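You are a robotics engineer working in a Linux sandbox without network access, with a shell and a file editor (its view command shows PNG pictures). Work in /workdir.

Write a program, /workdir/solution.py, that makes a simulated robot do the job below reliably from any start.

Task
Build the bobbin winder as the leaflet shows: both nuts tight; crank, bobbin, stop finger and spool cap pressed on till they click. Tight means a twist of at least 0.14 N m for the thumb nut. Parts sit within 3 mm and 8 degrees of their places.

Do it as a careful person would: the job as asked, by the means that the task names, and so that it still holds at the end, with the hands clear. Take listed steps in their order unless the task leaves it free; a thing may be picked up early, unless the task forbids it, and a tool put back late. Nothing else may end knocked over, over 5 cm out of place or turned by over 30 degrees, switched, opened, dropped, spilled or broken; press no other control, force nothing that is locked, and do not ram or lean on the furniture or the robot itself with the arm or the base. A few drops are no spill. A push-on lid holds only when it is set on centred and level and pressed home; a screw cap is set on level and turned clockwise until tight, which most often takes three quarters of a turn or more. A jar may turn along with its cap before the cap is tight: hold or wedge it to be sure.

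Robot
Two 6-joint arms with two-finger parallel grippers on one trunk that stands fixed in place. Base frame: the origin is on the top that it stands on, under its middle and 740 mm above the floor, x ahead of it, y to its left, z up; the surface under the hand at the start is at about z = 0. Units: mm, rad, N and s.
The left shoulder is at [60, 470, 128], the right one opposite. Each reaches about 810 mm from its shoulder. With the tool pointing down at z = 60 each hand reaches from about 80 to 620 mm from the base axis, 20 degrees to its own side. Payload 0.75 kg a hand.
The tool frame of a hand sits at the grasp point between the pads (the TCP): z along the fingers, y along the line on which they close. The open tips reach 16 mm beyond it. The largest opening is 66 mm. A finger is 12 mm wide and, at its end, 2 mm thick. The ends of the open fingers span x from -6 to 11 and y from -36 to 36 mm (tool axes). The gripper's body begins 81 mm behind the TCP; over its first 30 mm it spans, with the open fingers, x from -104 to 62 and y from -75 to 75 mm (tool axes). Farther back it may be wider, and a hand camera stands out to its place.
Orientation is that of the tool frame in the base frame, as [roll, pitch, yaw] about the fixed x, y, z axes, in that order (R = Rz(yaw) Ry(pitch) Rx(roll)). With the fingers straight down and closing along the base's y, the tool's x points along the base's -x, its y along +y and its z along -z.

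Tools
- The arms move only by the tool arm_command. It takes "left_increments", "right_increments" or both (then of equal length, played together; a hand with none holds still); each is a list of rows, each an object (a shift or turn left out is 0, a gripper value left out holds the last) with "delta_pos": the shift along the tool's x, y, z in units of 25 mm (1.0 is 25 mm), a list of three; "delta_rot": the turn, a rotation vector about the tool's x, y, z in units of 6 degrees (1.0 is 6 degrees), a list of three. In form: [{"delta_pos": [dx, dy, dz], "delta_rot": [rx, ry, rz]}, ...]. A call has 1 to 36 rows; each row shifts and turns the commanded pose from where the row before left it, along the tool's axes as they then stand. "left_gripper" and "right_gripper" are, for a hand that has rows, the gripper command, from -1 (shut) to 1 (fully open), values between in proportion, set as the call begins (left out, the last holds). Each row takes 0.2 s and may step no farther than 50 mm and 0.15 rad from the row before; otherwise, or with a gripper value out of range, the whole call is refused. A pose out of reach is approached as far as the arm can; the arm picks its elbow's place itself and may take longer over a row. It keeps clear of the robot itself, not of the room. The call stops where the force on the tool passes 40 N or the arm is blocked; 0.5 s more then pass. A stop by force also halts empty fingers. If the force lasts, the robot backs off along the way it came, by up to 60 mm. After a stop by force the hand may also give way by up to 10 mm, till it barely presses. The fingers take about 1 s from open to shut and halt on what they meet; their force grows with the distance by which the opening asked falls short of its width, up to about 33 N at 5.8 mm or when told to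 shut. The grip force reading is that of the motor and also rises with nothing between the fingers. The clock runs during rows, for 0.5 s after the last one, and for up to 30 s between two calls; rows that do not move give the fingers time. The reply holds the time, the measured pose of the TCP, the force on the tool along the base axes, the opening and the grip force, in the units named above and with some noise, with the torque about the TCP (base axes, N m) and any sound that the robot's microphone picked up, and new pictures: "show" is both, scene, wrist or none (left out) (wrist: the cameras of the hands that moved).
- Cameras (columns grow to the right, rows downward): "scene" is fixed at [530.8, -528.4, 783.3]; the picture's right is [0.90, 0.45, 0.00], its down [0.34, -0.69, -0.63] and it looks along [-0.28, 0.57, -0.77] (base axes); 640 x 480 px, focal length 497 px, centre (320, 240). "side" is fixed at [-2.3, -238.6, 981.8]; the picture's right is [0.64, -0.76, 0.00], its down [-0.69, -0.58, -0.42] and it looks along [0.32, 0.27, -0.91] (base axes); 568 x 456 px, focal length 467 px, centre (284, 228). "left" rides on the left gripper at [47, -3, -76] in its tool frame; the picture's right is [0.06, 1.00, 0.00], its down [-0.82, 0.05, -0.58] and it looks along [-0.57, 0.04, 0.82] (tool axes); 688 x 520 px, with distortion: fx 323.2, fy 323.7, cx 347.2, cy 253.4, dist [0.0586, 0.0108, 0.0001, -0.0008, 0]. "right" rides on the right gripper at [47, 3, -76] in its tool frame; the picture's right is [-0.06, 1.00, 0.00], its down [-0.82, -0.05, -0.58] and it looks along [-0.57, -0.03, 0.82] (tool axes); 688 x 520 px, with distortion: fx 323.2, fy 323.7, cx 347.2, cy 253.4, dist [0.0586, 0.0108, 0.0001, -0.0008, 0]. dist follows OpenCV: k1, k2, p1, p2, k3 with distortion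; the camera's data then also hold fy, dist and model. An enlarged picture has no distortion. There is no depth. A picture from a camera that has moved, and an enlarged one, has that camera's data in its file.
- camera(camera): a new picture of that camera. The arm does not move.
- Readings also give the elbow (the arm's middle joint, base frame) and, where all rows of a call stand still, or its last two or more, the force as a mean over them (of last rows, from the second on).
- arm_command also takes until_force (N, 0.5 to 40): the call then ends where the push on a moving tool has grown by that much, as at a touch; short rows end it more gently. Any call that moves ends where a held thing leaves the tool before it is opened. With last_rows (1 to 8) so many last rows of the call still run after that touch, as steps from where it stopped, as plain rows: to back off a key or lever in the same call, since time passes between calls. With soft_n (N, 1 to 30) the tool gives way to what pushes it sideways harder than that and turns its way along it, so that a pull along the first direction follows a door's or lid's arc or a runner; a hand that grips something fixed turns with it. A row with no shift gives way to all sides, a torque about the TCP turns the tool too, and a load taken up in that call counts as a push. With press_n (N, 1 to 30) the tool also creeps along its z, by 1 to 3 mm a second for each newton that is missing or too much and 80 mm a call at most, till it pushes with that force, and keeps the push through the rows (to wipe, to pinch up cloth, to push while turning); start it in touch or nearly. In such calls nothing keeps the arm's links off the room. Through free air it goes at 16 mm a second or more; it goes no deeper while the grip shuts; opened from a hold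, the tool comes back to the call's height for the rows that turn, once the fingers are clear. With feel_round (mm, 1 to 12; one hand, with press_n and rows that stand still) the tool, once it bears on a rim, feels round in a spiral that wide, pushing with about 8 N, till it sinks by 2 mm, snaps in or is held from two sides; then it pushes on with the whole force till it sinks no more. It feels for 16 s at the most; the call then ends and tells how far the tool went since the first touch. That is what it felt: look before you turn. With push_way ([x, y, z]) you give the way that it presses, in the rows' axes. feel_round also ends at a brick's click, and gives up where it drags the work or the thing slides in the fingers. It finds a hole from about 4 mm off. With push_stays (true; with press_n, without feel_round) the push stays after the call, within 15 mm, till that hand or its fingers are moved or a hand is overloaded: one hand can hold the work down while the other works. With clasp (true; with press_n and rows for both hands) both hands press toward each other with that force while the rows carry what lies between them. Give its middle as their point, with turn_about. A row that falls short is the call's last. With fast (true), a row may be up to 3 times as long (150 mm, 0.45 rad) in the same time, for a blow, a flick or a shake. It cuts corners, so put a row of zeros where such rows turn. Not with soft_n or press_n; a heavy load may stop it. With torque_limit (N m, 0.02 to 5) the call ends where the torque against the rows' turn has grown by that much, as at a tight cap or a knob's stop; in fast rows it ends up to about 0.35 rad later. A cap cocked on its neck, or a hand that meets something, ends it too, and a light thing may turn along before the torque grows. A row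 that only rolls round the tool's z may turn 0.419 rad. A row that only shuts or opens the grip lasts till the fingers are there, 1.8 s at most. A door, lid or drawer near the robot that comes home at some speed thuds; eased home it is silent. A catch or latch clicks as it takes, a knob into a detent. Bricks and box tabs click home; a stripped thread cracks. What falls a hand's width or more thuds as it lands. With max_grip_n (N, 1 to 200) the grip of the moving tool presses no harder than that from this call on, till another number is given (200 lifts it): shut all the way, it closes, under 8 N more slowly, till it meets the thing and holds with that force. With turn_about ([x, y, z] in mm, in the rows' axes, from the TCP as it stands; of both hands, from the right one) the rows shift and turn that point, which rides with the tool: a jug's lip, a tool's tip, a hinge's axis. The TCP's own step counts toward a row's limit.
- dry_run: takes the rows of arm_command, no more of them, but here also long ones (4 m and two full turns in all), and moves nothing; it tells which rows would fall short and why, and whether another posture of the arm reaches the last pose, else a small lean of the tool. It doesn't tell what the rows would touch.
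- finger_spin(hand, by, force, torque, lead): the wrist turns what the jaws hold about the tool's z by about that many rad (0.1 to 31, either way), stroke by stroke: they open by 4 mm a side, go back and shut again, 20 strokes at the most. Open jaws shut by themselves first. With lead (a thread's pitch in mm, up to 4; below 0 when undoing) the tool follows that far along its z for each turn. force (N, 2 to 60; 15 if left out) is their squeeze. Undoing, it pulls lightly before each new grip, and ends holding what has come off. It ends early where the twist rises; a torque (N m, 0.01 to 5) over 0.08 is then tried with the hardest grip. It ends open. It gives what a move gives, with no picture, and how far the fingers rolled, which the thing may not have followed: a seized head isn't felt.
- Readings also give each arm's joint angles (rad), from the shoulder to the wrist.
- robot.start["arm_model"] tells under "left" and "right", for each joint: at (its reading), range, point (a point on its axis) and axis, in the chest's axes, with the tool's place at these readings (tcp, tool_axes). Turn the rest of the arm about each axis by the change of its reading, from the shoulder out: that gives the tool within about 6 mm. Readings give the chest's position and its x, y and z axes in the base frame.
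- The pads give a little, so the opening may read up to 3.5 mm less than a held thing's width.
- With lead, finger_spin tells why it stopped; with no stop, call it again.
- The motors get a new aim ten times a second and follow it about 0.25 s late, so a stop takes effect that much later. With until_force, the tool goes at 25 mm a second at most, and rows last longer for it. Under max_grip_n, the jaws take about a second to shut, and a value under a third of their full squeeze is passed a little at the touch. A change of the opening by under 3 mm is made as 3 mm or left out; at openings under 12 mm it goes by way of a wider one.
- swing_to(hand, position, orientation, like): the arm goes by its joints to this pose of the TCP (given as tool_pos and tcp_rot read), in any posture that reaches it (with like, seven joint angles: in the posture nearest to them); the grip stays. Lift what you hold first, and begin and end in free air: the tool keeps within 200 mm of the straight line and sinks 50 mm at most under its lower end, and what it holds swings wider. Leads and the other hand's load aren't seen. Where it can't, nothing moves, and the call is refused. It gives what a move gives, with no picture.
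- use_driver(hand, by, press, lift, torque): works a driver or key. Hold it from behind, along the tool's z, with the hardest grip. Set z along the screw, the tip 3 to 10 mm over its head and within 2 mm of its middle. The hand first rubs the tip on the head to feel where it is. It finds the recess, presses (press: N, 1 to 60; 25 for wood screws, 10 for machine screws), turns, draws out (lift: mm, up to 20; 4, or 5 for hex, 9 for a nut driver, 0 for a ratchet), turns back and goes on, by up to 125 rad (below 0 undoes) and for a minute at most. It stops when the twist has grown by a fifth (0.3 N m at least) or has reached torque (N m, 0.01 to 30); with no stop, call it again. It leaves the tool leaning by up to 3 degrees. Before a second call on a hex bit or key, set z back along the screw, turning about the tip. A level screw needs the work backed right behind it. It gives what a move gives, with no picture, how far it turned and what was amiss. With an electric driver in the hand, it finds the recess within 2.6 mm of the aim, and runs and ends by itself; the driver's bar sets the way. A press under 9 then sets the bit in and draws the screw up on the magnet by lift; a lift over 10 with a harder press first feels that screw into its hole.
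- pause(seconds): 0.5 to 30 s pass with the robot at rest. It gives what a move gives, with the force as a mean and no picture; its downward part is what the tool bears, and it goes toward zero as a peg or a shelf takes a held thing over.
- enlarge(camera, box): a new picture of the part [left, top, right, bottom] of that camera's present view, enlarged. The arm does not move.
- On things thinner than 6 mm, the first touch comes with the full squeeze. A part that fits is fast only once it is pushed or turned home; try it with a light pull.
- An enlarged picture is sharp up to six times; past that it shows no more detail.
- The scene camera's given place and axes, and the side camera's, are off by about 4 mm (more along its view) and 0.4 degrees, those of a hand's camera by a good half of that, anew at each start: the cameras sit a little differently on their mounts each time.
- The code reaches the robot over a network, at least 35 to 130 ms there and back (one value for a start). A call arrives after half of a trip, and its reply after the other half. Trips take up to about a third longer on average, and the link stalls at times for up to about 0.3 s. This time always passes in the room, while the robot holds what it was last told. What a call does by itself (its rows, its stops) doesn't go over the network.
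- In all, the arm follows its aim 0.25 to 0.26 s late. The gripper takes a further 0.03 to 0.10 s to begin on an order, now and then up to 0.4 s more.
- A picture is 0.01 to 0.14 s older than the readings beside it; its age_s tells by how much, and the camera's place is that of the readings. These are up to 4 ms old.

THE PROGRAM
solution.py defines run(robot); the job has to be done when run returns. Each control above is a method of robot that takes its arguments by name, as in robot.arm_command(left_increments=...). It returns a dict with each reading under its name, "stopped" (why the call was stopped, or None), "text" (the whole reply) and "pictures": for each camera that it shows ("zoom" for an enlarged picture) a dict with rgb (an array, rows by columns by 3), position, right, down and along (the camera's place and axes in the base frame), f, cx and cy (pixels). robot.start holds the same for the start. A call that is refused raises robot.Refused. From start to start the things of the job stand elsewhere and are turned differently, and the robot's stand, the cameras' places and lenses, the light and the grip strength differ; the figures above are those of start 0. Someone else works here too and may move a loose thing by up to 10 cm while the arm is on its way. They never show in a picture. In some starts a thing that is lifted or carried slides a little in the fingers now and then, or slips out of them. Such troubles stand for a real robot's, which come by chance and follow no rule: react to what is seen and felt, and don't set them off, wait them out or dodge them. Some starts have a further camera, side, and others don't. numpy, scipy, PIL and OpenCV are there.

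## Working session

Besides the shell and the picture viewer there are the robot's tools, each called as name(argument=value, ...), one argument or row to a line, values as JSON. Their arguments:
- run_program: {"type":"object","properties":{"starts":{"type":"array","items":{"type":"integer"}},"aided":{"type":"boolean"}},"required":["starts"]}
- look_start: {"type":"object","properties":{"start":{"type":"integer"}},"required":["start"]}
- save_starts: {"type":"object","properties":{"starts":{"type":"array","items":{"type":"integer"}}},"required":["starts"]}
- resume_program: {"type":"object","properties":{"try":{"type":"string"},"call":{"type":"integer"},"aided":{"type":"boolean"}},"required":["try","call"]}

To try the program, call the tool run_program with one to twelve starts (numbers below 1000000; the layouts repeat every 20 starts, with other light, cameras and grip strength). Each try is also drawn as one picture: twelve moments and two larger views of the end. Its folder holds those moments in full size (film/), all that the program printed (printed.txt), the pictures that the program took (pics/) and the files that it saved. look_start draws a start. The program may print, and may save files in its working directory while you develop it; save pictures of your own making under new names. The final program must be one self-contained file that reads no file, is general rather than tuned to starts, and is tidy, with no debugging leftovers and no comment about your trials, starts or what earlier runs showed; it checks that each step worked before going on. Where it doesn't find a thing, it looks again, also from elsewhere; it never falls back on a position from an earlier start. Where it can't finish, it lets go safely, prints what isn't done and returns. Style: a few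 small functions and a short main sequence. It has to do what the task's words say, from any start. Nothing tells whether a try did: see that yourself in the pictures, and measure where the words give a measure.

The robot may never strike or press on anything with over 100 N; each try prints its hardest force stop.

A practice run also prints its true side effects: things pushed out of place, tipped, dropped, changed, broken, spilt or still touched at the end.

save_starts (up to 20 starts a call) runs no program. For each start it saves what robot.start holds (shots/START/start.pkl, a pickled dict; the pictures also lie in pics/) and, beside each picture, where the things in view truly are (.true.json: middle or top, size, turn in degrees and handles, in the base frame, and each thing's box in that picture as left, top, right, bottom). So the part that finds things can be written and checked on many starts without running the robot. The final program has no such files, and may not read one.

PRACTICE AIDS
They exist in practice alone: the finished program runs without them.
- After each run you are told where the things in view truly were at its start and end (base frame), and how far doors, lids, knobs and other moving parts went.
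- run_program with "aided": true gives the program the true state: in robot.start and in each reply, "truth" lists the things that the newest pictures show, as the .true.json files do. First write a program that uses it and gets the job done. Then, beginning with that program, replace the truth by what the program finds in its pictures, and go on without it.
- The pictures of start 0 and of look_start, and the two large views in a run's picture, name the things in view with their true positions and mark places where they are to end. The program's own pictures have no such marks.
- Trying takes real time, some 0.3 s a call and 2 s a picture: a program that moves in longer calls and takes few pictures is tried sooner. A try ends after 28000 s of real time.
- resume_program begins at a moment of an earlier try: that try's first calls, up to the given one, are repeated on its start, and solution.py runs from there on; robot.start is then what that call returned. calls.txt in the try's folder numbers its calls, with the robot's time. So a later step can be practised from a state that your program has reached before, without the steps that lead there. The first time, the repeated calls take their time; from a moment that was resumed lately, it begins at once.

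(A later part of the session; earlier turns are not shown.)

```bash
cd /workdir; cat src/30_view.py src/40_parts.py
```

```text
# ------------------------------------------------------------------ pictures


class View:
    """A picture with its camera. Its pose T may be replaced by a better estimate."""

    def __init__(self, picture):
        rgb = picture["rgb"].astype(np.float32)
        self.rgb = rgb * np.float32(150 / max(np.percentile(rgb[::4, ::4], 90), 1))
        axes = np.stack([picture[k] for k in ("right", "down", "along")], 1)
        self.T = pose(picture["position"], Rotation.from_matrix(axes).as_matrix())
        self.f = np.array([picture["f"], picture.get("fy", picture["f"])])
        self.centre = np.array([picture["cx"], picture["cy"]]) - 0.5
        self.dist = np.array(picture.get("dist", np.zeros(5)), float)
        self.size = np.array(rgb.shape[1::-1])
        self.blind, self.grains = np.zeros(rgb.shape[:2], bool), {}

    @property
    def eye(self):
        return self.T[:3, 3]

    def pixels(self, points):
        local = apply(inv(self.T), points)
        u = np.clip(local[..., :2] / np.maximum(local[..., 2:], 1e-3), -3, 3)
        r2 = (u * u).sum(-1, keepdims=True)
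        k1, k2, p1, p2 = self.dist[:4]
        skew = r2 * (p2, p1) + 2 * u * (u @ (p2, p1))[..., None]
        return self.centre + self.f * (u * (1 + k1 * r2 + k2 * r2 * r2) + skew)

    def rays(self, pixels):
        u = (np.asarray(pixels, float).reshape(-1, 1, 2) - self.centre) / self.f
        u = cv2.undistortPoints(u, np.eye(3), self.dist).reshape(-1, 2)
        return np.c_[u, np.ones(len(u))] @ self.T[:3, :3].T

    def on_level(self, pixels, z):
        rays = self.rays(pixels)
        return self.eye + rays * (z - self.eye[2]) / np.minimum(rays[:, 2:], -1e-3)

    def sees(self, points, margin=3):
        pixels = self.pixels(points)
        inside = ((pixels > margin) & (pixels < self.size - 1 - margin)).all(-1)
        col, row = np.moveaxis(np.clip(pixels, 0, self.size - 1).round().astype(int), -1, 0)
        return inside & ~self.blind[row, col]

    def sample(self, image, pixels):
        pixels = np.asarray(pixels, np.float32)
        return cv2.remap(image, pixels[..., 0], pixels[..., 1], cv2.INTER_LINEAR,
                         borderMode=cv2.BORDER_REPLICATE)

    def edges(self, shape, T, spacing, others=()):
        """The edges of a shape at pose T that this picture shows, past the other shapes."""
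        rows = moved(T, contour(shape, apply(inv(T), self.eye), spacing))
        rows = rows[self.sees(rows[:, :3])]
        for other, at in others:
            rows = rows[~covered(other, apply(inv(at), self.eye), apply(inv(at), rows[:, :3]))]
        return rows

    def across(self, rows):
        """The pixels of edge points, and the edge's normal at each."""
        pixels = self.pixels(rows[:, :3])
        along = unit(self.pixels(rows[:, :3] + 0.1 * rows[:, 3:]) - pixels)
        return pixels, along[:, ::-1] * (1, -1)

    def steps(self, pixels, normals, reach, blur):
        """Colour steps along each normal: their distances in pixels and their weights."""
        offsets = np.arange(-reach - 3 * blur, reach + 3 * blur, 0.5 * blur)
        lines = pixels[:, None] + offsets[:, None] * normals[:, None]
        aside = blur * normals[:, None, ::-1] * (1, -1)
        colours = sum(self.sample(self.rgb, lines + k * aside) for k in (-1, 0, 1)) / 3
        slope = 2 * norm(gaussian_filter1d(colours, 1.6, axis=1, order=1), axis=2)
        a, b, c = slope[:, :-2], slope[:, 1:-1], slope[:, 2:]
        peak = (b > a) & (b >= c) & (b > 2)
        exact = offsets[1:-1] + peak * 0.25 * blur * (a - c) / np.minimum(a - 2 * b + c, -1e-6)
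        return exact, peak * b * b / (b * b + 36) * np.sqrt(b / (slope.max(1)[:, None] + 1e-6))

    def grain(self, shrink):
        """The way that edges run in the shrunk picture, as cosine and sine of the doubled angle."""
        if shrink not in self.grains:
            rgb = cv2.resize(self.rgb, None, fx=1 / shrink, fy=1 / shrink, interpolation=cv2.INTER_AREA)
            rgb = cv2.GaussianBlur(rgb, (0, 0), 0.7)
            gx, gy = cv2.Sobel(rgb, -1, 1, 0) / 8, cv2.Sobel(rgb, -1, 0, 1) / 8
            xx, xy, yy = (gx * gx).sum(2), (gx * gy).sum(2), (gy * gy).sum(2)
            self.grains[shrink] = np.dstack([xx - yy, 2 * xy]) / (xx + yy + 16)[..., None]
        return self.grains[shrink]

    def search(self, rows, shifts, step):
        """How well the edges match for each of the shifts, which lie a step apart."""
        pixels, normals = self.across(rows)
        slope = np.stack([self.pixels(rows[:, :3] + e) - pixels for e in np.eye(3)])
        shrink = max(int(step * norm(slope[:2], axis=2).mean() / 1.5), 1)
        found = self.sample(self.grain(shrink), (pixels + np.tensordot(shifts, slope, 1) + 0.5) / shrink - 0.5)
        ways = np.c_[normals[:, 0] ** 2 - normals[:, 1] ** 2, 2 * normals[:, 0] * normals[:, 1]]
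        return (found * ways).sum(2).mean(1)


Fit = namedtuple("Fit", "T share count spread")
EVIDENCE = 60  # the most independent edge points that one picture counts for


def leeway(shift, turn=0.0):
    """The steps that a fit may take, in mm and degrees along and about the axes."""
    return np.diag(np.r_[np.broadcast_to(shift, 3), np.radians(np.broadcast_to(turn, 3))])


def fit_edges(views, edges, T, free, scales=(2, 1, 0.5, 0.25), pivot=None):
    """Moves pose T till edges(view, T) lie on colour steps. The columns of free are the likely
    steps about the pivot, and scales the search widths in mm. Gives the pose, the share and
    count of edge points that found a step, and the covariance of the step."""
    pivot = T[:3, 3] if pivot is None else pivot
    start, total, found = T, np.zeros(free.shape[1]), np.zeros(0)
    weight = np.eye(len(total))
    for scale in scales:
        terms = []
        for view in views:
            rows = edges(view, T)
            if len(rows) < 4:
                continue
            pixels, normals = view.across(rows)
            pull = np.stack([((view.pixels(rows[:, :3] + 0.01 * e) - pixels) * normals).sum(1)
                             for e in np.eye(3)], 1) / 0.01
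            slope = np.c_[pull, np.cross(rows[:, :3] - pivot, pull)] @ free
            width = max(scale * np.median(norm(pull, axis=1)), 0.7)
            offsets, strength = view.steps(pixels, normals, 3 * width, max(1, width / 4))
            terms.append((slope / width, offsets / width, strength, min(1, EVIDENCE / len(rows))))
        if not terms:
            break
        step = np.zeros(len(total))
        for _ in range(8):
            weight, drive, found = np.eye(len(total)), -total, []
            for slope, offsets, strength, worth in terms:
                match = strength * np.exp(-0.5 * (offsets - (slope @ step)[:, None]) ** 2)
                match /= match.sum(1, keepdims=True) + 0.1
                found.append(match.sum(1))
                weight = weight + worth * slope.T @ (slope * found[-1][:, None])
                drive = drive + worth * slope.T @ (match * offsets).sum(1)
            step = np.linalg.solve(weight, drive)
        total, found = total + step, np.concatenate(found)
        T = nudged(start, free @ total, pivot)
    share = found.mean() if len(found) else 0.0
    return Fit(T, share, found.sum(), free @ np.linalg.solve(weight, free.T))


def best_match(views, edges, guesses, reach, step=0.8, axes=np.eye(3)[:2]):
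    """The guess and its shift along two axes with which the edges match best, and that match."""
    span = np.arange(-reach, reach + step / 2, step)
    shifts = np.stack(np.meshgrid(span, span), -1).reshape(-1, 2) @ axes
    best = guesses[0], 0.0
    for T in guesses:
        seen = [(view, edges(view, T)) for view in views]
        scores = sum(len(rows) * view.search(rows[::len(rows) // 250 + 1], shifts, step)
                     for view, rows in seen if len(rows)) / (sum(len(rows) for _, rows in seen) + 8)
        if np.max(scores) > best[1]:
            best = pose(shifts[scores.argmax()]) @ T, scores.max()
    return best

# ------------------------------------------------------------------ the kit, in the base's frame

PLAIN, RED, YELLOW, BLUE, DARK = 1, 2, 4, 8, 16
ROW = -14.0
STUDS, TIGHT, WIND = (-90.0, 52.0), 0.17, 2.7
WHEEL_Y, IDLER_Y, SPINDLE_Y = -45.0, -1.5, 23.9
POST, SOCKET, BOSS = (22.0, 23.9), (32.0, 62.1), (18.0, 95.1)


def peg(y, collar, collar_top, radius, top):
    return Solid([(collar, 16), (collar, collar_top), (radius, collar_top), (radius, top - 1.5),
                  (radius - 1, top)], ROW, y)


BASE = [Solid([(12.3, 0), (14.3, 2), (14.3, 13.9), (12.2, 16)], 0, 0, 37.6, 110.6),
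        *(peg(y, 7, 34.4, 3, 53) for y in STUDS),
        peg(WHEEL_Y, 5.7, 18, 3, 34), peg(IDLER_Y, 5.7, 18, 3, 43), peg(SPINDLE_Y, 4.7, 18, 2, 32),
        Solid([(5, 16), (5, 50), (2.5, 50), (2.5, 57), (1.5, 58)], *POST),
        block(*SOCKET, 7.3, 7.3, 16, 30), block(*SOCKET, 3.45, 3.45, 29.99, 30),
        Solid([(11, 16), (11, 30), (3.25, 30)], *BOSS)]


class Part:
    """A part of the kit. Its frame is at the foot of its hole. It ends at seat, and first meets
    its mate at the height entry. The fingers pinch it at that height, where it is that wide,
    with one of the yaws (any, if it is round). T is where it lies, if that is known; arm is the
    arm that works on it, and held its pose in that hand since it was taken up."""

    def __init__(self, name, shape, paints, seat, entry, pinch, width, yaws=(), force=200, clicks=False):
        self.name, self.shape, self.paints = name, shape, paints
        self.seat, self.entry, self.pinch, self.width = upright(*seat), entry, pinch, width
        self.yaws, self.force, self.clicks = yaws, force, clicks
        self.points, self.lead = cloud(shape), entry - seat[2]
        self.top = seat[2] + self.points[:, 2].max()
        self.stands_alone = shape not in (GUIDE, PIN, FELT, PLATE)
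        self.T = self.last = self.rest = self.arm = self.held = None
        self.free, self.fitted, self.moves = False, False, 0

    def place(self, T):
        self.T = T

    def lose(self, near):
        self.T, self.last = None, near

    @property
    def face(self):
        """The opening and the height with which the fingertips bear on its top."""
        (_, before), (radius, z) = self.shape[0].profile[-2:]
        return (0, self.top - self.seat[2, 3]) if z > before else (2 * radius + 3, before)

    @property
    def lying(self):
        return tilt_of(self.T) > 0.8

    @property
    def hold(self):
        """The point at which the fingers take it as it now lies, and its width there."""
        return (33.1, 0, 19, 14.2) if self.lying and self.shape is CRANK else (0, 0, self.pinch, self.width)


class Rest:
    """A stand for parts, each at a distance x from its middle and a height z."""

    paints = PLAIN | RED | YELLOW | DARK

    def __init__(self, name, shape, *loads):
        self.name, self.shape, self.loads, self.T = name, shape, loads, None
        for part, _, _ in loads:
            part.rest = self

    def laden(self):
        return self.shape + [solid for part, x, z in self.loads if part.rest
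                             for solid in shifted(part.shape, x, z)]

    def place(self, T):
        self.T = T
        for part, x, z in self.loads:
            if part.rest:
                part.T = T if T is None else T @ pose((x, 0, z))


def turned(*profile):
    return [Solid(profile)]


def holes(z, *places):
    return [Solid([(radius, z - 0.01), (radius, z)], x) for x, radius in places]


ALONG, ACROSS = (0, np.pi), (np.pi / 2, -np.pi / 2)
WHEEL = turned((27, 0), (27, 11.4), (26.5, 11.9), (7, 11.9), (7, 39), (6, 40), (4, 40), (4, 47), (3, 48))
WHEEL += holes(11.95, (0, 21), (0, 23))
HUB = turned((14.6, 0.1), (14.6, 1.6), (14.1, 2.1), (11, 2.1), (11, 12.5), (10, 14), (3.28, 14))
TYRE = turned((15.9, 0.2), (15.9, 8.4), (15.3, 9), (12, 9), (11, 8))
SPINDLE = turned((9.05, 0.1), (9.05, 13.8), (4, 13.8), (4, 31.5), (3.5, 32), (2.87, 32), (2.87, 43.8), (1.7, 45))
PLATE = [block(0, 0, 85, 13.9, 0, 8), *holes(8, (71, 3.8), (26, 7.8), (-17.5, 3.8), (-42.9, 4.8), (-71, 3.8))]
NUT = turned((6.8, 0.7), (6.8, 4.8), (10.95, 4.8), (10.95, 12.4), (10.35, 13), (3.3, 13))
BOBBIN = turned((10.35, 0.2), (10.35, 1.8), (9.25, 2.6), (9.25, 9.2), (10.35, 10), (10.35, 11.5), (9.85, 12),
                (4.1, 12), (2.85, 10.8))
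CRANK = [*turned((8.97, 0.5), (8.97, 11.5), (4.26, 11.5)), block(24, 0, 16, 4.6, 0.8, 6.6),
         Solid([(4, 6.6), (7.1, 12.5), (7.1, 25.5), (4.4, 29)], 33.1)]
STOP = [*turned((7, 0.3), (7, 10.5), (6.5, 11), (2.73, 11)), block(15, 0, 8.7, 2.86, 0.4, 8.6)]
GUIDE = [block(0, 0, 3.04, 3.04, 0, 35.5), block(0, 0, 1.6, 6, 35.5, 48)._replace(rough=True)]
PIN = turned((3, 0.5), (3, 81), (2, 82))
FELT = turned((17, 0), (17, 4), (3.6, 4))
SPOOL = turned((15, 0), (15, 2), (14, 2), (14, 50), (15, 50), (15, 52), (4.3, 52), (3.4, 51))
CAP = turned((16, 0.4), (16, 2.5), (9.6, 2.5), (9.6, 11.5), (9.1, 12), (3.25, 12))
PIN_REST = [block(0, 0, 75.3, 22, 0, 8), block(0, 0, 7.7, 7.7, 8, 22), Solid([(9, 8), (9, 22)], 52.3),
            Solid([(7, 8), (7, 18), (2.55, 18), (2.55, 26.5)], -52.3)]
PLATE_REST = [block(x, 0, 6, 25, 0, 12) for x in (-55, 55)]


def kit():
    """The parts in the order of the leaflet."""
    right = -np.pi / 2
    return [Part("drive wheel", WHEEL, RED | PLAIN | YELLOW, (ROW, WHEEL_Y, 18), 34, 27, 14),
            Part("idler hub", HUB, YELLOW, (ROW, IDLER_Y, 18), 43, 10, 22),
            Part("rubber tyre", TYRE, DARK | PLAIN, (ROW, IDLER_Y, 20.6), 32, 7.5, 32, force=4),
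            Part("spindle", SPINDLE, PLAIN, (ROW, SPINDLE_Y, 18), 32, 8, 18),
            Part("bridge plate", PLATE, PLAIN, (ROW, -19, 34.4, right), 58, 4, 28, ALONG),
            *(Part("thumb nut", NUT, YELLOW, (ROW, y, 42.4), 53, 10, 22) for y in STUDS),
            Part("bobbin", BOBBIN, PLAIN | DARK, (ROW, SPINDLE_Y, 50), 63, 5.5, 21, clicks=True),
            Part("crank", CRANK, DARK | PLAIN | RED | YELLOW, (ROW, WHEEL_Y, 58, right), 66, 7, 18, ALONG, clicks=True),
            Part("stop finger", STOP, BLUE, (*POST, 50, np.pi), 58, 7, 14, ALONG, clicks=True),
            Part("thread guide", GUIDE, YELLOW | PLAIN, (*SOCKET, 16, right), 30, 27, 6, ACROSS),
            Part("spool pin", PIN, PLAIN, (*BOSS, 16), 30, 55, 6),
            Part("felt pad", FELT, RED, (*BOSS, 30), 98, 2, 34, force=4),
            Part("thread spool", SPOOL, BLUE | PLAIN | DARK, (*BOSS, 34), 98, 41, 30),
            Part("spool cap", CAP, YELLOW, (*BOSS, 87), 98, 10, 19.2, clicks=True)]
```

```bash
cd /workdir; cat src/50_arm.py src/55_bench.py src/70_plan.py
```

```text
# ------------------------------------------------------------------ the arms

JOINTS = [0, 1, 3, 4, 5, 6]
STIFFNESS = np.array([43, 265, 227, 10, 37, 10])  # of the joints, in proportion
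DOWN = np.diag([-1.0, 1.0, -1.0])
TIP = np.array([2.7, 0.0, 16.2])
# A finger's corners with the hand shut: near and far at the tip, far and near at the root, and
# outside at the tip.
FINGER = np.array([(7.4, 0, 16.3), (-2, -0.1, 16.1), (-18.3, 4.6, -29), (15.6, 19.1, -21.9),
                   (7.9, 3.1, 15.1)])


class Trouble(Exception):
    """A step did not work, and may be tried again."""


class Failure(Exception):
    """The job cannot be finished."""


def hand_at(tip, yaw, lean=0.0, roll=0.0):
    """The hand's pose with its fingertips at a point. At yaw 0 its camera looks along x; a
    positive lean points the fingers back, a positive roll to the left."""
    turn = Rotation.from_euler("ZXY", (yaw, roll, lean)).as_matrix()
    return pose(tip, turn @ DOWN) @ pose(-TIP)


def fingers(width):
    return [(FINGER + (0, width / 2, 0)) * (1, side, 1) for side in (1, -1)]


class Arm:
    """One arm. q holds its true joint angles, aim the angles that the robot was last told, and
    root the step from where the robot reckons the arm to stand to where it does."""

    def __init__(self, robot, side):
        start, model = robot.start, robot.start["arm_model"][side]
        chest = pose(start["chest position"], np.transpose(start["chest axes"]))
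        self.robot, self.side, self.sign = robot, side, 1 if side == "left" else -1
        self.zero, self.limits = np.array(model["at"])[JOINTS], np.array(model["range"])[JOINTS]
        self.points = apply(chest, model["point"])[JOINTS]
        self.axes = unit(np.array(model["axis"])[JOINTS] @ chest[:3, :3].T)
        tool_axes = Rotation.from_matrix(np.transpose(model["tool_axes"])).as_matrix()
        self.tool = chest @ pose(model["tcp"], tool_axes)
        self.shoulder = self.points[1]
        self.offsets, self.trim, self.read = np.zeros(6), np.zeros((2, 6)), self.zero
        self.root, self.clicked = np.eye(4), False
        self.note(start)
        self.aim = self.read
        view = View(start["pictures"][side])
        self.given_mount = inv(self.hand) @ view.T
        self.mount = self.find_mount(view)

    def chain(self, q):
        """The hand's pose at these angles, and its step for each joint's turn."""
        T, points, axes = self.root, [], []
        for point, axis, angle in zip(self.points, self.axes, q - self.zero):
            points.append(apply(T, point))
            axes.append(T[:3, :3] @ axis)
            turn = cv2.Rodrigues(axis * angle)[0]
            T = T @ pose(point - turn @ point, turn)
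        T = T @ self.tool
        return T, np.c_[np.cross(axes, T[:3, 3] - points), axes].T

    def solve(self, T, q):
        """The angles near q that bring the hand to T, or as near as they can."""
        lever = np.array([1, 1, 1, 200, 200, 200])
        for _ in range(25):
            now, slope = self.chain(q)
            miss, slope = gap(T, now) * lever, slope * lever[:, None]
            if np.abs(miss).max() < 0.01:
                break
            step = np.linalg.solve(slope.T @ slope + 4 * np.eye(6), slope.T @ miss)
            q = q + step * min(1, 0.4 / np.abs(step).max())
        return q

    def posture(self, T):
        """The elbow-up angles for a pose, or None where it is out of easy reach."""
        was, out = self.tool[:2, 3] - self.shoulder[:2], apply(T, (0, 0, -200))[:2] - self.shoulder[:2]
        swing = wrap(np.arctan2(out[1], out[0]) - np.arctan2(was[1], was[0])) * self.axes[0, 2]
        q = np.array([wrap(self.zero[0] + swing), 0.2, 1.3, 0, 1.6, 0])
        q[5] = wrap(yaw_of(T) - yaw_of(self.chain(q)[0])) * self.axes[5, 2]
        q = self.solve(T, q)
        q[5] = wrap(q[5])
        free = np.minimum(q - self.limits[:, 0], self.limits[:, 1] - q).min() > 0.1
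        easy = q[1] > -0.6 and q[2] > 0.3 and q[4] > 0.3 and abs(q[3]) < 1.5
        return q if free and easy and norm(gap(T, self.chain(q)[0])) < 0.1 else None

    @property
    def q(self):
        return self.read + self.offsets

    @property
    def hand(self):
        return self.chain(self.q)[0]

    @property
    def tips(self):
        return apply(self.hand, TIP)

    @property
    def parked(self):
        return self.hand[1, 3] * self.sign > 350 and self.hand[2, 3] > 150

    def note(self, reply):
        """Takes in the readings of a reply."""
        self.reply, self.width = reply, reply[f"{self.side}_width"]
        self.force = np.array(reply[f"{self.side}_ft_force"])
        self.twist = reply[f"{self.side}_ft_torque"][2]
        self.clicked |= any(sound in reply.get("text", "") for sound in ("snap", "click"))
        turn = Rotation.from_euler("xyz", reply[f"{self.side}_tcp_rot"]).as_matrix()
        self.read = self.solve(self.root @ pose(reply[f"{self.side}_tool_pos"], turn),
                               np.array(reply[f"{self.side}_joint angles"])[JOINTS])
        if reply.get("stopped"):
            self.aim = self.read

    def sync(self):
        """Tells the robot afresh, in free air, where the hand is to be."""
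        aim = self.read - self.lag(self.q, 0)
        T = inv(self.root) @ self.chain(aim)[0]
        self.note(self.robot.swing_to(
            hand=self.side, position=T[:3, 3].tolist(), like=np.insert(aim, 2, 0).tolist(),
            orientation=Rotation.from_matrix(T[:3, :3]).as_euler("xyz").tolist()))
        self.aim = aim

    def lag(self, q, way):
        """How far friction and weight keep each joint from its aim as it moves up or down."""
        reach = norm(apply(self.chain(q)[0], (0, 0, -100))[:2] - self.shoulder[:2])
        rising, falling = self.trim + 1e-3 * np.array([[-3, 2, -2, -3.5, -3, -3.5],
                                                       [3, 0.08 * reach, 12, 3.5, 4, 3.5]])
        return (rising + falling) / 2 + way * (rising - falling) / 2

    def follow(self, path, free=True, **options):
        """Drives the joints along a path, each led by its lag. Long free moves teach the lag."""
        aims, last, way, run = [], self.q, np.zeros(6), np.zeros(6)
        for q in path:
            step = np.where(np.abs(q - last) > 1e-3, q - last, 0)
            run = np.where(step * way < 0, 0, run) + np.abs(step)
            way, last = np.where(step, np.sign(step), way), last + step
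            for to in [q] if aims else [self.q, q]:
                aims.append(np.where(way, to - self.offsets - self.lag(to, way), self.aim))
        self.send(aims, **options)
        if free:
            miss = np.clip(self.q - path[-1], -0.01, 0.01) * (run > 0.015)
            self.trim += miss * (0.25 + 0.15 * np.array([way, -way]))

    def rest(self, **options):
        """Eases the shoulder and the elbow, so that the hand stays where it is."""
        eased = self.read - self.lag(self.q, 0)
        self.send([np.r_[self.aim[0], eased[1:3], self.aim[3:]]], **options)

    def hover(self, T, point, height, tolerance):
        """Comes to rest at a height from which the shoulder alone brings a point of the hand to
        its place at T. The joints stick and slip, so each is run up anew till it stops right."""
        q = self.solve(T, self.q)
        arc = np.eye(6)[1] / self.chain(q)[1][2, 1]
        self.follow([q + arc * (height + above) for above in (8, 8, 5, 2, 0)])
        self.rest()
        runs, tried = np.array([0.011, 0, 0, 0, 0.024, 0.014]), np.zeros(6, bool)
        for _ in range(12):
            hand, slope = self.chain(self.q)
            slope[:3] += np.cross(slope[3:].T, hand[:3, :3] @ point).T
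            slope = slope[[0, 1, 2, 5]] * [[1], [1], [1], [50]] * [1, 1, 0, 0, 1, 1]
            step = np.linalg.pinv(slope) @ np.r_[apply(T, point) - apply(hand, point), 50 * gap(T, hand)[5]]
            off = (norm(slope * step, axis=0) > tolerance) & (runs > 0)
            VERBOSE and log('      hover z %.1f' % (hand[2, 3] - T[2, 3]), (norm(slope, axis=0) * step)[[0, 4, 5]])  #dev
            if not off.any():
                return
            aim = np.where(tried, self.aim + 0.6 * step, self.read + step - self.lag(self.q, 1))
            aim, tried = np.where(off, aim, self.aim), tried | off
            self.send([aim - share * runs * off for share in (1, 1, 0.5, 0.2, 0)])

    def sink(self, z, slack=0.8, firmest=5):
        """Lowers the hand by the shoulder alone to a height, and tells whether it got there.
        Where something holds it up, its aim goes at most firmest mm beyond it."""
        arc = np.eye(6)[1] / self.chain(self.q)[1][2, 1]
        beyond = 0
        while self.hand[2, 3] > z + slack and beyond < firmest:
            was = self.hand[2, 3]
            step = min(was - z + beyond, firmest + 3 - 1.5 * min(beyond, 2))
            start = np.where(arc, self.read - self.lag(self.q, 1), self.aim)
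            self.send([start - arc * step * share for share in (0.2, 0.5, 0.8, 1, 1)])
            beyond = max(step - (was - self.hand[2, 3]), beyond + 0.5 * (was - self.hand[2, 3] < 0.5))
            VERBOSE and log('      sink left %.1f beyond %.1f' % (self.hand[2, 3] - z, beyond), self.force)  #dev
        return self.hand[2, 3] <= z + slack

    def press(self, force):
        """Pushes straight down, ever harder, till it hears a click or pushes with that force."""
        slope = self.chain(self.q)[1]
        rise = slope[2] + np.cross(slope[3:].T, self.tips - self.hand[:3, 3])[:, 2]
        way = rise / STIFFNESS / (rise @ (rise / STIFFNESS))
        for _ in range(10):
            step = np.clip((force - self.force[2]) / 3.5, 1.5, 9)
            self.send([self.aim - way * step * share for share in (0.3, 0.6, 1, 1, 1)], may_stop=True)
            log('      press z %.1f' % apply(self.hand, TIP)[2], self.force, (self.read - self.aim) * 1e3, self.width)  #dev
            if self.clicked or self.reply["stopped"] or self.force[2] > force:
                return

    def send(self, aims, may_stop=False, **options):
        """Sends the aims as rows, in as many calls as they need."""
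        rows, last = [], self.chain(self.aim)[0]
        for T in (self.chain(aim)[0] for aim in aims):
            step = gap(T, last)
            count = int(max(norm(step[:3]) / 48, norm(step[3:]) / 0.145)) + 1
            for _ in range(count):
                local = step.reshape(2, 3) @ last[:3, :3] / count
                rows.append({"delta_pos": (local[0] / 25).tolist(),
                             "delta_rot": (local[1] / np.radians(6)).tolist()})
                last = nudged(last, step / count)
        self.aim = aims[-1]
        for first in range(0, len(rows), 36):
            self.note(self.robot.arm_command(
                **{f"{self.side}_increments": rows[first:first + 36]}, **options))
            VERBOSE and JL.append((self.side, self.aim, self.read, self.force, self.reply[self.side + '_ft_torque'], self.reply['stopped'], len(rows) - first, self.chain(self.read)[1]))  #dev
            if self.reply["stopped"] and not may_stop:
                raise Trouble(self.reply["stopped"])

    def line(self, q, T, pace=30):
        """Angles that take the hand from q straight to T."""
        start, end = self.chain(q)[0], self.posture(T)
        if end is None:
            raise Trouble("out of reach")
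        count = int(max(norm(T[:3, 3] - start[:3, 3]) / pace, np.abs(end - q).max() / 0.12)) + 1
        path = [q]
        for share in np.arange(1, count + 1) / count:
            turn = self.chain(q + share * (end - q))[0][:3, :3]
            path.append(self.solve(pose(start[:3, 3] + share * (T - start)[:3, 3], turn), path[-1]))
        return path[1:]

    def go(self, *poses, pace=30, **options):
        path = [self.q]
        for T in poses:
            path += self.line(path[-1], T, pace)
        self.follow(path[1:], **options)

    def rise(self, height, pace=6):
        """Lifts the hand straight up, as far as the arm allows."""
        path = [self.q]
        for share in np.linspace(0, 1, int(abs(height) / pace) + 2)[1:]:
            q = self.solve(lifted(self.hand, share * height), path[-1])
            path.append(q if q[1] > -0.9 and q[2] > 0.15 else path[-1])
        self.follow(path[1:], free=False)

    def grip(self, width, force=200):
        self.send([self.aim], max_grip_n=force, **{f"{self.side}_gripper": width / 33 - 1})

    def roll(self, angle, pace=0.4, **options):
        """Turns the wrist alone, clockwise as the hand sees it, and tells whether it was stopped."""
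        count = int(abs(angle) / pace) + 1
        rows = [{"delta_rot": [0, 0, angle / count / np.radians(6)]}] * count
        self.aim = self.aim + np.eye(6)[5] * angle
        self.note(self.robot.arm_command(**{f"{self.side}_increments": rows}, **options))
        return bool(self.reply["stopped"])

    def find_mount(self, view):
        """The camera's true pose in the hand, from where it sees the fingers."""
        view.T = self.given_mount
        rows = np.vstack([segment(corners[a], corners[b], 1.5)[1:-1]
                          for corners in fingers(self.width) for a, b in ((0, 1), (1, 2), (4, 3))])
        fit = fit_edges([view], lambda _, T: moved(T, rows), np.eye(4), leeway(4, 0.2),
                        (4, 3, 2, 1, 0.5, 0.3), view.eye)
        return inv(fit.T) @ view.T

    def view(self, picture):
        """A picture of this hand's camera, blind where the fingers are."""
        view, blind = View(picture), np.zeros(picture["rgb"].shape[:2], np.uint8)
        self.read = self.solve(self.root @ view.T @ inv(self.given_mount), self.read)
        view.T = self.mount
        for (near, far, far_root, root, outer), side in zip(fingers(self.width), (60, -60)):
            corners = [far, near, outer, root, root + (1, side, 0), far_root + (0, side, -25),
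                       1.45 * far_root - 0.45 * far]
            rim = np.linspace(corners, np.roll(corners, -1, 0), 6, axis=1).reshape(-1, 3)
            cv2.fillPoly(blind, [view.pixels(rim).round().astype(np.int32)], 1)
        view.blind = cv2.dilate(blind, np.ones((int(view.f[0] / 130) * 2 + 3,) * 2)) > 0
        view.T = self.hand @ self.mount
        return view

    def look(self):
        self.rest(show="wrist")
        return self.view(self.reply["pictures"][self.side])

    def zoom(self, view, points):
        """An enlarged picture of the part of a wide view that holds these points."""
        pixels = np.clip(view.pixels(points), 0, view.size)
        low, high = pixels.min(0), pixels.max(0)
        size = view.size * np.clip(((high - low + 24) / view.size).max(), 1 / 6, 0.9)
        corner = np.clip((low + high - size) / 2, 0, view.size - size)
        box = np.r_[corner, corner + size].astype(int).tolist()
        return self.view(self.robot.enlarge(camera=self.side, box=box)["pictures"]["zoom"])

    def viewpoint(self, target, distance, *turn):
        """The pose from which the camera has a point in the clear upper part of its picture."""
        T = hand_at((0, 0, 0), *turn)
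        return pose(target - apply(T @ self.mount, distance * unit(np.array([0, -0.45, 1])))) @ T

# ------------------------------------------------------------------ keeping clear of things

FIXTURES = [Solid([(51, 0), (51, 48), (36, 48), (36, 110)]), block(-120, 0, 120, 22, 0, 500),
            *(Solid([(108, 0), (108, 22), (72, 22), (72, 90), (45, 90), (45, 500)], 60, y)
              for y in (470, -470))]
LEAFLET = [block(89 + z / 4, 0, 89 - z / 4, 212, 0, z + 14) for z in range(0, 266, 14)]
CELL, GRID_FROM, GRID_SIZE = 2, np.array([-300, -800]), (600, 800)


def hand_cloud(width):
    """Points on the fingers and on the underside of the gripper's body."""
    z = np.r_[16:-22:-3, -22:-81:-8]
    far, near, inner, outer = (np.interp(-z, (-16, 22, 48), ends) for ends in
                               ((-2, -16, -30), (8, 16, 33), (0, 4, 5), (3, 19, 26)))
    finger = np.vstack([np.c_[x, y + width / 2, z] for x in np.linspace(far, near, 4) for y in (inner, outer)])
    body = [(x, y, -76) for x in range(-104, 63, 8) for y in range(-72, 73, 8)]
    body += [(x, y, z) for x in range(-104, 81, 23) for y in (-75, -25, 25, 75) for z in (-111, -140)]
    camera = [(x, y, z) for x, z in ((40, -74), (53, -67), (67, -60), (80, -80)) for y in range(-24, 25, 8)]
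    return np.vstack([finger, finger * (1, -1, 1), body, camera])


class Relief:
    """How high things stand on the table, each widened by a margin."""

    def __init__(self, things, margin):
        patches = []
        for shape, T in things:
            for solid in shape:
                for span in zip(solid.profile, solid.profile[1:]):
                    points = apply(T, cloud([solid._replace(profile=span)], 4 + 30 * (solid.hx > 30)))
                    cells = ((points[:, 1::-1] - GRID_FROM[::-1]) / CELL).round().astype(np.int32)
                    patches.append((points[:, 2].max(), cv2.convexHull(cells)))
        grid = np.zeros(GRID_SIZE, np.float32)
        for top, hull in sorted(patches, key=lambda patch: patch[0]):
            cv2.fillConvexPoly(grid, hull, float(top))
        size = 2 * int(margin / CELL) + 1
        self.grid = cv2.dilate(grid, cv2.getStructuringElement(cv2.MORPH_ELLIPSE, (size, size)))

    def depth(self, points):
        """How far the points would have to rise to be clear."""
        cells = np.clip(((points[:, :2] - GRID_FROM) / CELL).round(), 0, np.subtract(GRID_SIZE, 1))
        return (self.grid[tuple(cells.astype(int).T)] - points[:, 2]).max()


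def within_reach(arm, T):
    """T, shifted toward or away from the shoulder where the arm could not get there."""
    wrist = apply(T, (0, 0, -200)) - arm.shoulder
    out = norm(wrist[:2])
    limits = min(0.95 * wrist[2], 260), np.sqrt(max(598 ** 2 - wrist[2] ** 2, 0))
    return pose(np.r_[wrist[:2] * (np.clip(out, *limits) / out - 1), 0]) @ T


def route(arm, stops, relief, points, headroom):
    """Poses along straight lines through the stops, raised over what stands in the way."""
    path = [arm.q]
    for T in stops:
        path += arm.line(path[-1], T, 12)
    poses = [arm.chain(q)[0] for q in path]
    level = np.array([T[2, 3] for T in poses])
    need = level + [max(relief.depth(apply(T, points)) + headroom, 0) for T in poses]
    need = np.where(need > level, need, 0)
    need = np.maximum(level, np.maximum(need, np.maximum(np.r_[need[1:], 0], np.r_[0, need[:-1]])))
    need = np.minimum(np.maximum.accumulate(need), np.maximum.accumulate(need[::-1])[::-1])
    return path, [pose((0, 0, rise)) @ T for T, rise in zip(poses, need - level)], need.max()


def travel(arm, T, things, load=np.zeros((0, 3)), **options):
    """Takes the hand to T, over or round the things. load holds points in the hand's frame."""
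    relief, points = Relief(things, 12), np.vstack([hand_cloud(arm.width), load])
    middle = hand_at((250, 230 * arm.sign, 60), 0)
    ways = [route(arm, [T], relief, points, 14)]
    if ways[0][2] > max(T[2, 3], arm.hand[2, 3], 190) + 10:
        for turn in (arm.hand, T):
            via = pose(middle[:3, 3], turn[:3, :3])
            if arm.posture(via) is not None:
                ways.append(route(arm, [via, T], relief, points, 14))
    seeds, poses, top = min(ways, key=lambda way: way[2])
    if top > 380:
        raise Trouble("no way there")
    poses = [arm.hand] + [within_reach(arm, raised) for raised in poses] + [T]
    seeds = [seeds[0]] + seeds + [seeds[-1]]
    steps = [gap(b, a) for a, b in zip(poses, poses[1:])]
    clock = np.r_[0, np.cumsum([max(norm(s[:3]) / 25, norm(s[3:]) / 0.12, 1e-6) for s in steps])]
    path = []
    for tick in np.linspace(0, clock[-1], int(clock[-1]) + 2)[1:]:
        k = min(np.searchsorted(clock, tick), len(steps)) - 1
        share = (tick - clock[k]) / (clock[k + 1] - clock[k])
        path.append(arm.solve(nudged(poses[k], share * steps[k]), seeds[k]))
    arm.follow(path, **options)

# ------------------------------------------------------------------ choosing arm, grasp and goal

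# The grasp is the hand's pose in the part's frame. The goal is the part's pose: in the base's
# frame if it is the seat, else at a free place on the table.
Plan = namedtuple("Plan", "arm grasp goal seated")
ALL_WAYS = np.arange(24) * np.pi / 12


def opening(width):
    return min(width + 14, 66)


def grasps(part, leans):
    """Grasps that lean so far from the part's axis."""
    yaws = ACROSS if part.lying else part.yaws or ALL_WAYS
    return [hand_at(part.hold[:3], yaw, lean) @ pose((1.0 * (part.shape is NUT), 0, 5 - 2 * part.lying))
            for lean in leans for yaw in yaws]


def cheapest(options):
    """The pair of cost and option with the least cost; the option is None if none is possible."""
    cost, option = min(options, key=lambda pair: pair[0], default=(np.inf, None))
    return cost, option if cost < np.inf else None


class Room:
    """Tells how easily an arm can have its hand at a pose on a part."""

    def __init__(self, bench, part):
        self.reliefs = [Relief(bench.things(part), margin) for margin in (0, 4, 10)]
        self.points = hand_cloud(opening(part.hold[3]))

    def cost(self, arm, T, rise=45):
        depths = [relief.depth(apply(T, self.points)) - 2 for relief in self.reliefs]
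        q = arm.posture(T) if depths[0] < 0 else None
        if q is None or arm.posture(lifted(T, rise)) is None:
            return np.inf
        awkward = 0.1 * abs(q[5]) + abs(q[3]) + 3 * max(0.8 - q[2], 0) + 3 * max(-0.4 - q[1], 0)
        return awkward + 3 * (depths[1] > 0) + 0.7 * (depths[2] > 0)

    def takes(self, arm, T, grasps):
        return [(self.cost(arm, T @ grasp), grasp) for grasp in grasps]

    def puts(self, arm, grasp, goals, rise=45):
        return [(self.cost(arm, goal @ grasp, rise), goal) for goal in goals]


def direct_plan(bench, part, room):
    """The best way to take a standing part straight to its seat, and its cost."""
    best = np.inf, None
    seats = [bench.base @ part.seat @ upright(0, 0, 0, yaw) for yaw in ([0] if part.yaws else ALL_WAYS)]
    for lean in [] if part.lying else [0] if part.shape is NUT else [0, -0.15, 0.15, -0.3, 0.3]:
        for arm in bench.arms if best[0] > 8 * abs(lean) + 0.5 else []:
            takes = room.takes(arm, part.T, grasps(part, [lean]))
            for cost, grasp in takes if part.yaws else [cheapest(takes)]:
                more, goal = cheapest(room.puts(arm, grasp, seats, part.lead + 30) if cost < np.inf else [])
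                if goal is not None:
                    plan = Plan(arm, grasp, inv(bench.base) @ goal, True)
                    best = cheapest([best, (cost + more + 8 * abs(lean), plan)])
    return best


def free_places(bench, part):
    """Clear places on the table in easy reach of the arm nearest to the part's seat."""
    seat = (bench.base @ part.seat)[:3, 3]
    shoulder = min((arm.shoulder for arm in bench.arms), key=lambda point: norm(point - seat))
    relief = Relief(bench.things(part), norm(part.points[:, :2], axis=1).max() + 20)
    places = [np.array([x, y, 0.0]) for x in range(60, 440, 20) for y in range(-400, 401, 20)]
    places = [p for p in places if 250 < norm((p - shoulder)[:2]) < 540 and relief.depth(p[None]) <= 0]
    return sorted(places, key=lambda p: norm(p - part.T[:3, 3]) + norm(p - seat) + 0.7 * norm(p - shoulder))


def standing_plan(bench, part, arm, grasp, room, raising=None):
    """A way to stand the part on a free place, or to lay it there ready for one of the raising grasps."""
    attitude = np.eye(4) if raising is None else pose(-part.T[:3, 3] * (1, 1, 0)) @ part.T
    for place in free_places(bench, part)[:120:3]:
        goals = [pose(place, yaw * UP) @ attitude for yaw in ALL_WAYS[::2]]
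        if raising is not None:
            goals = [goal for goal in goals if cheapest(room.takes(arm, goal, raising))[0] < 1]
        cost, goal = cheapest(room.puts(arm, grasp, goals))
        if cost < 2.5:
            return Plan(arm, grasp, goal, False)
    return None


def staged_plan(bench, part, room):
    """A way to stand the part on a better place, or else to lay it down ready for that."""
    raising = grasps(part, (-0.75, 0.75))
    groups = [raising, grasps(part, (-1.57, 1.57)), grasps(part, (-1.25, 1.25, -1.9, 1.9))]
    if not part.lying:
        groups = [grasps(part, {-lean, lean}) for lean in (0, 0.15, 0.3, 0.45, 0.6, 0.75)]
    for tight, group, arm in ((t, g, a) for t in (2.5, 6) for g in groups for a in bench.arms):
        cost, grasp = cheapest(room.takes(arm, part.T, group))
        stands = not part.lying or group is raising
        plan = cost < tight and standing_plan(bench, part, arm, grasp, room, None if stands else raising)
        if plan:
            return plan
    return None


def choose_plan(bench, part):
    room = Room(bench, part)
    cost, plan = direct_plan(bench, part, room)
    if cost > 4 and part.stands_alone and not (plan and part.moves):
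        plan = staged_plan(bench, part, room) or plan
    if plan is None:
        raise Failure(f"the {part.name} is out of reach")
    return plan
```

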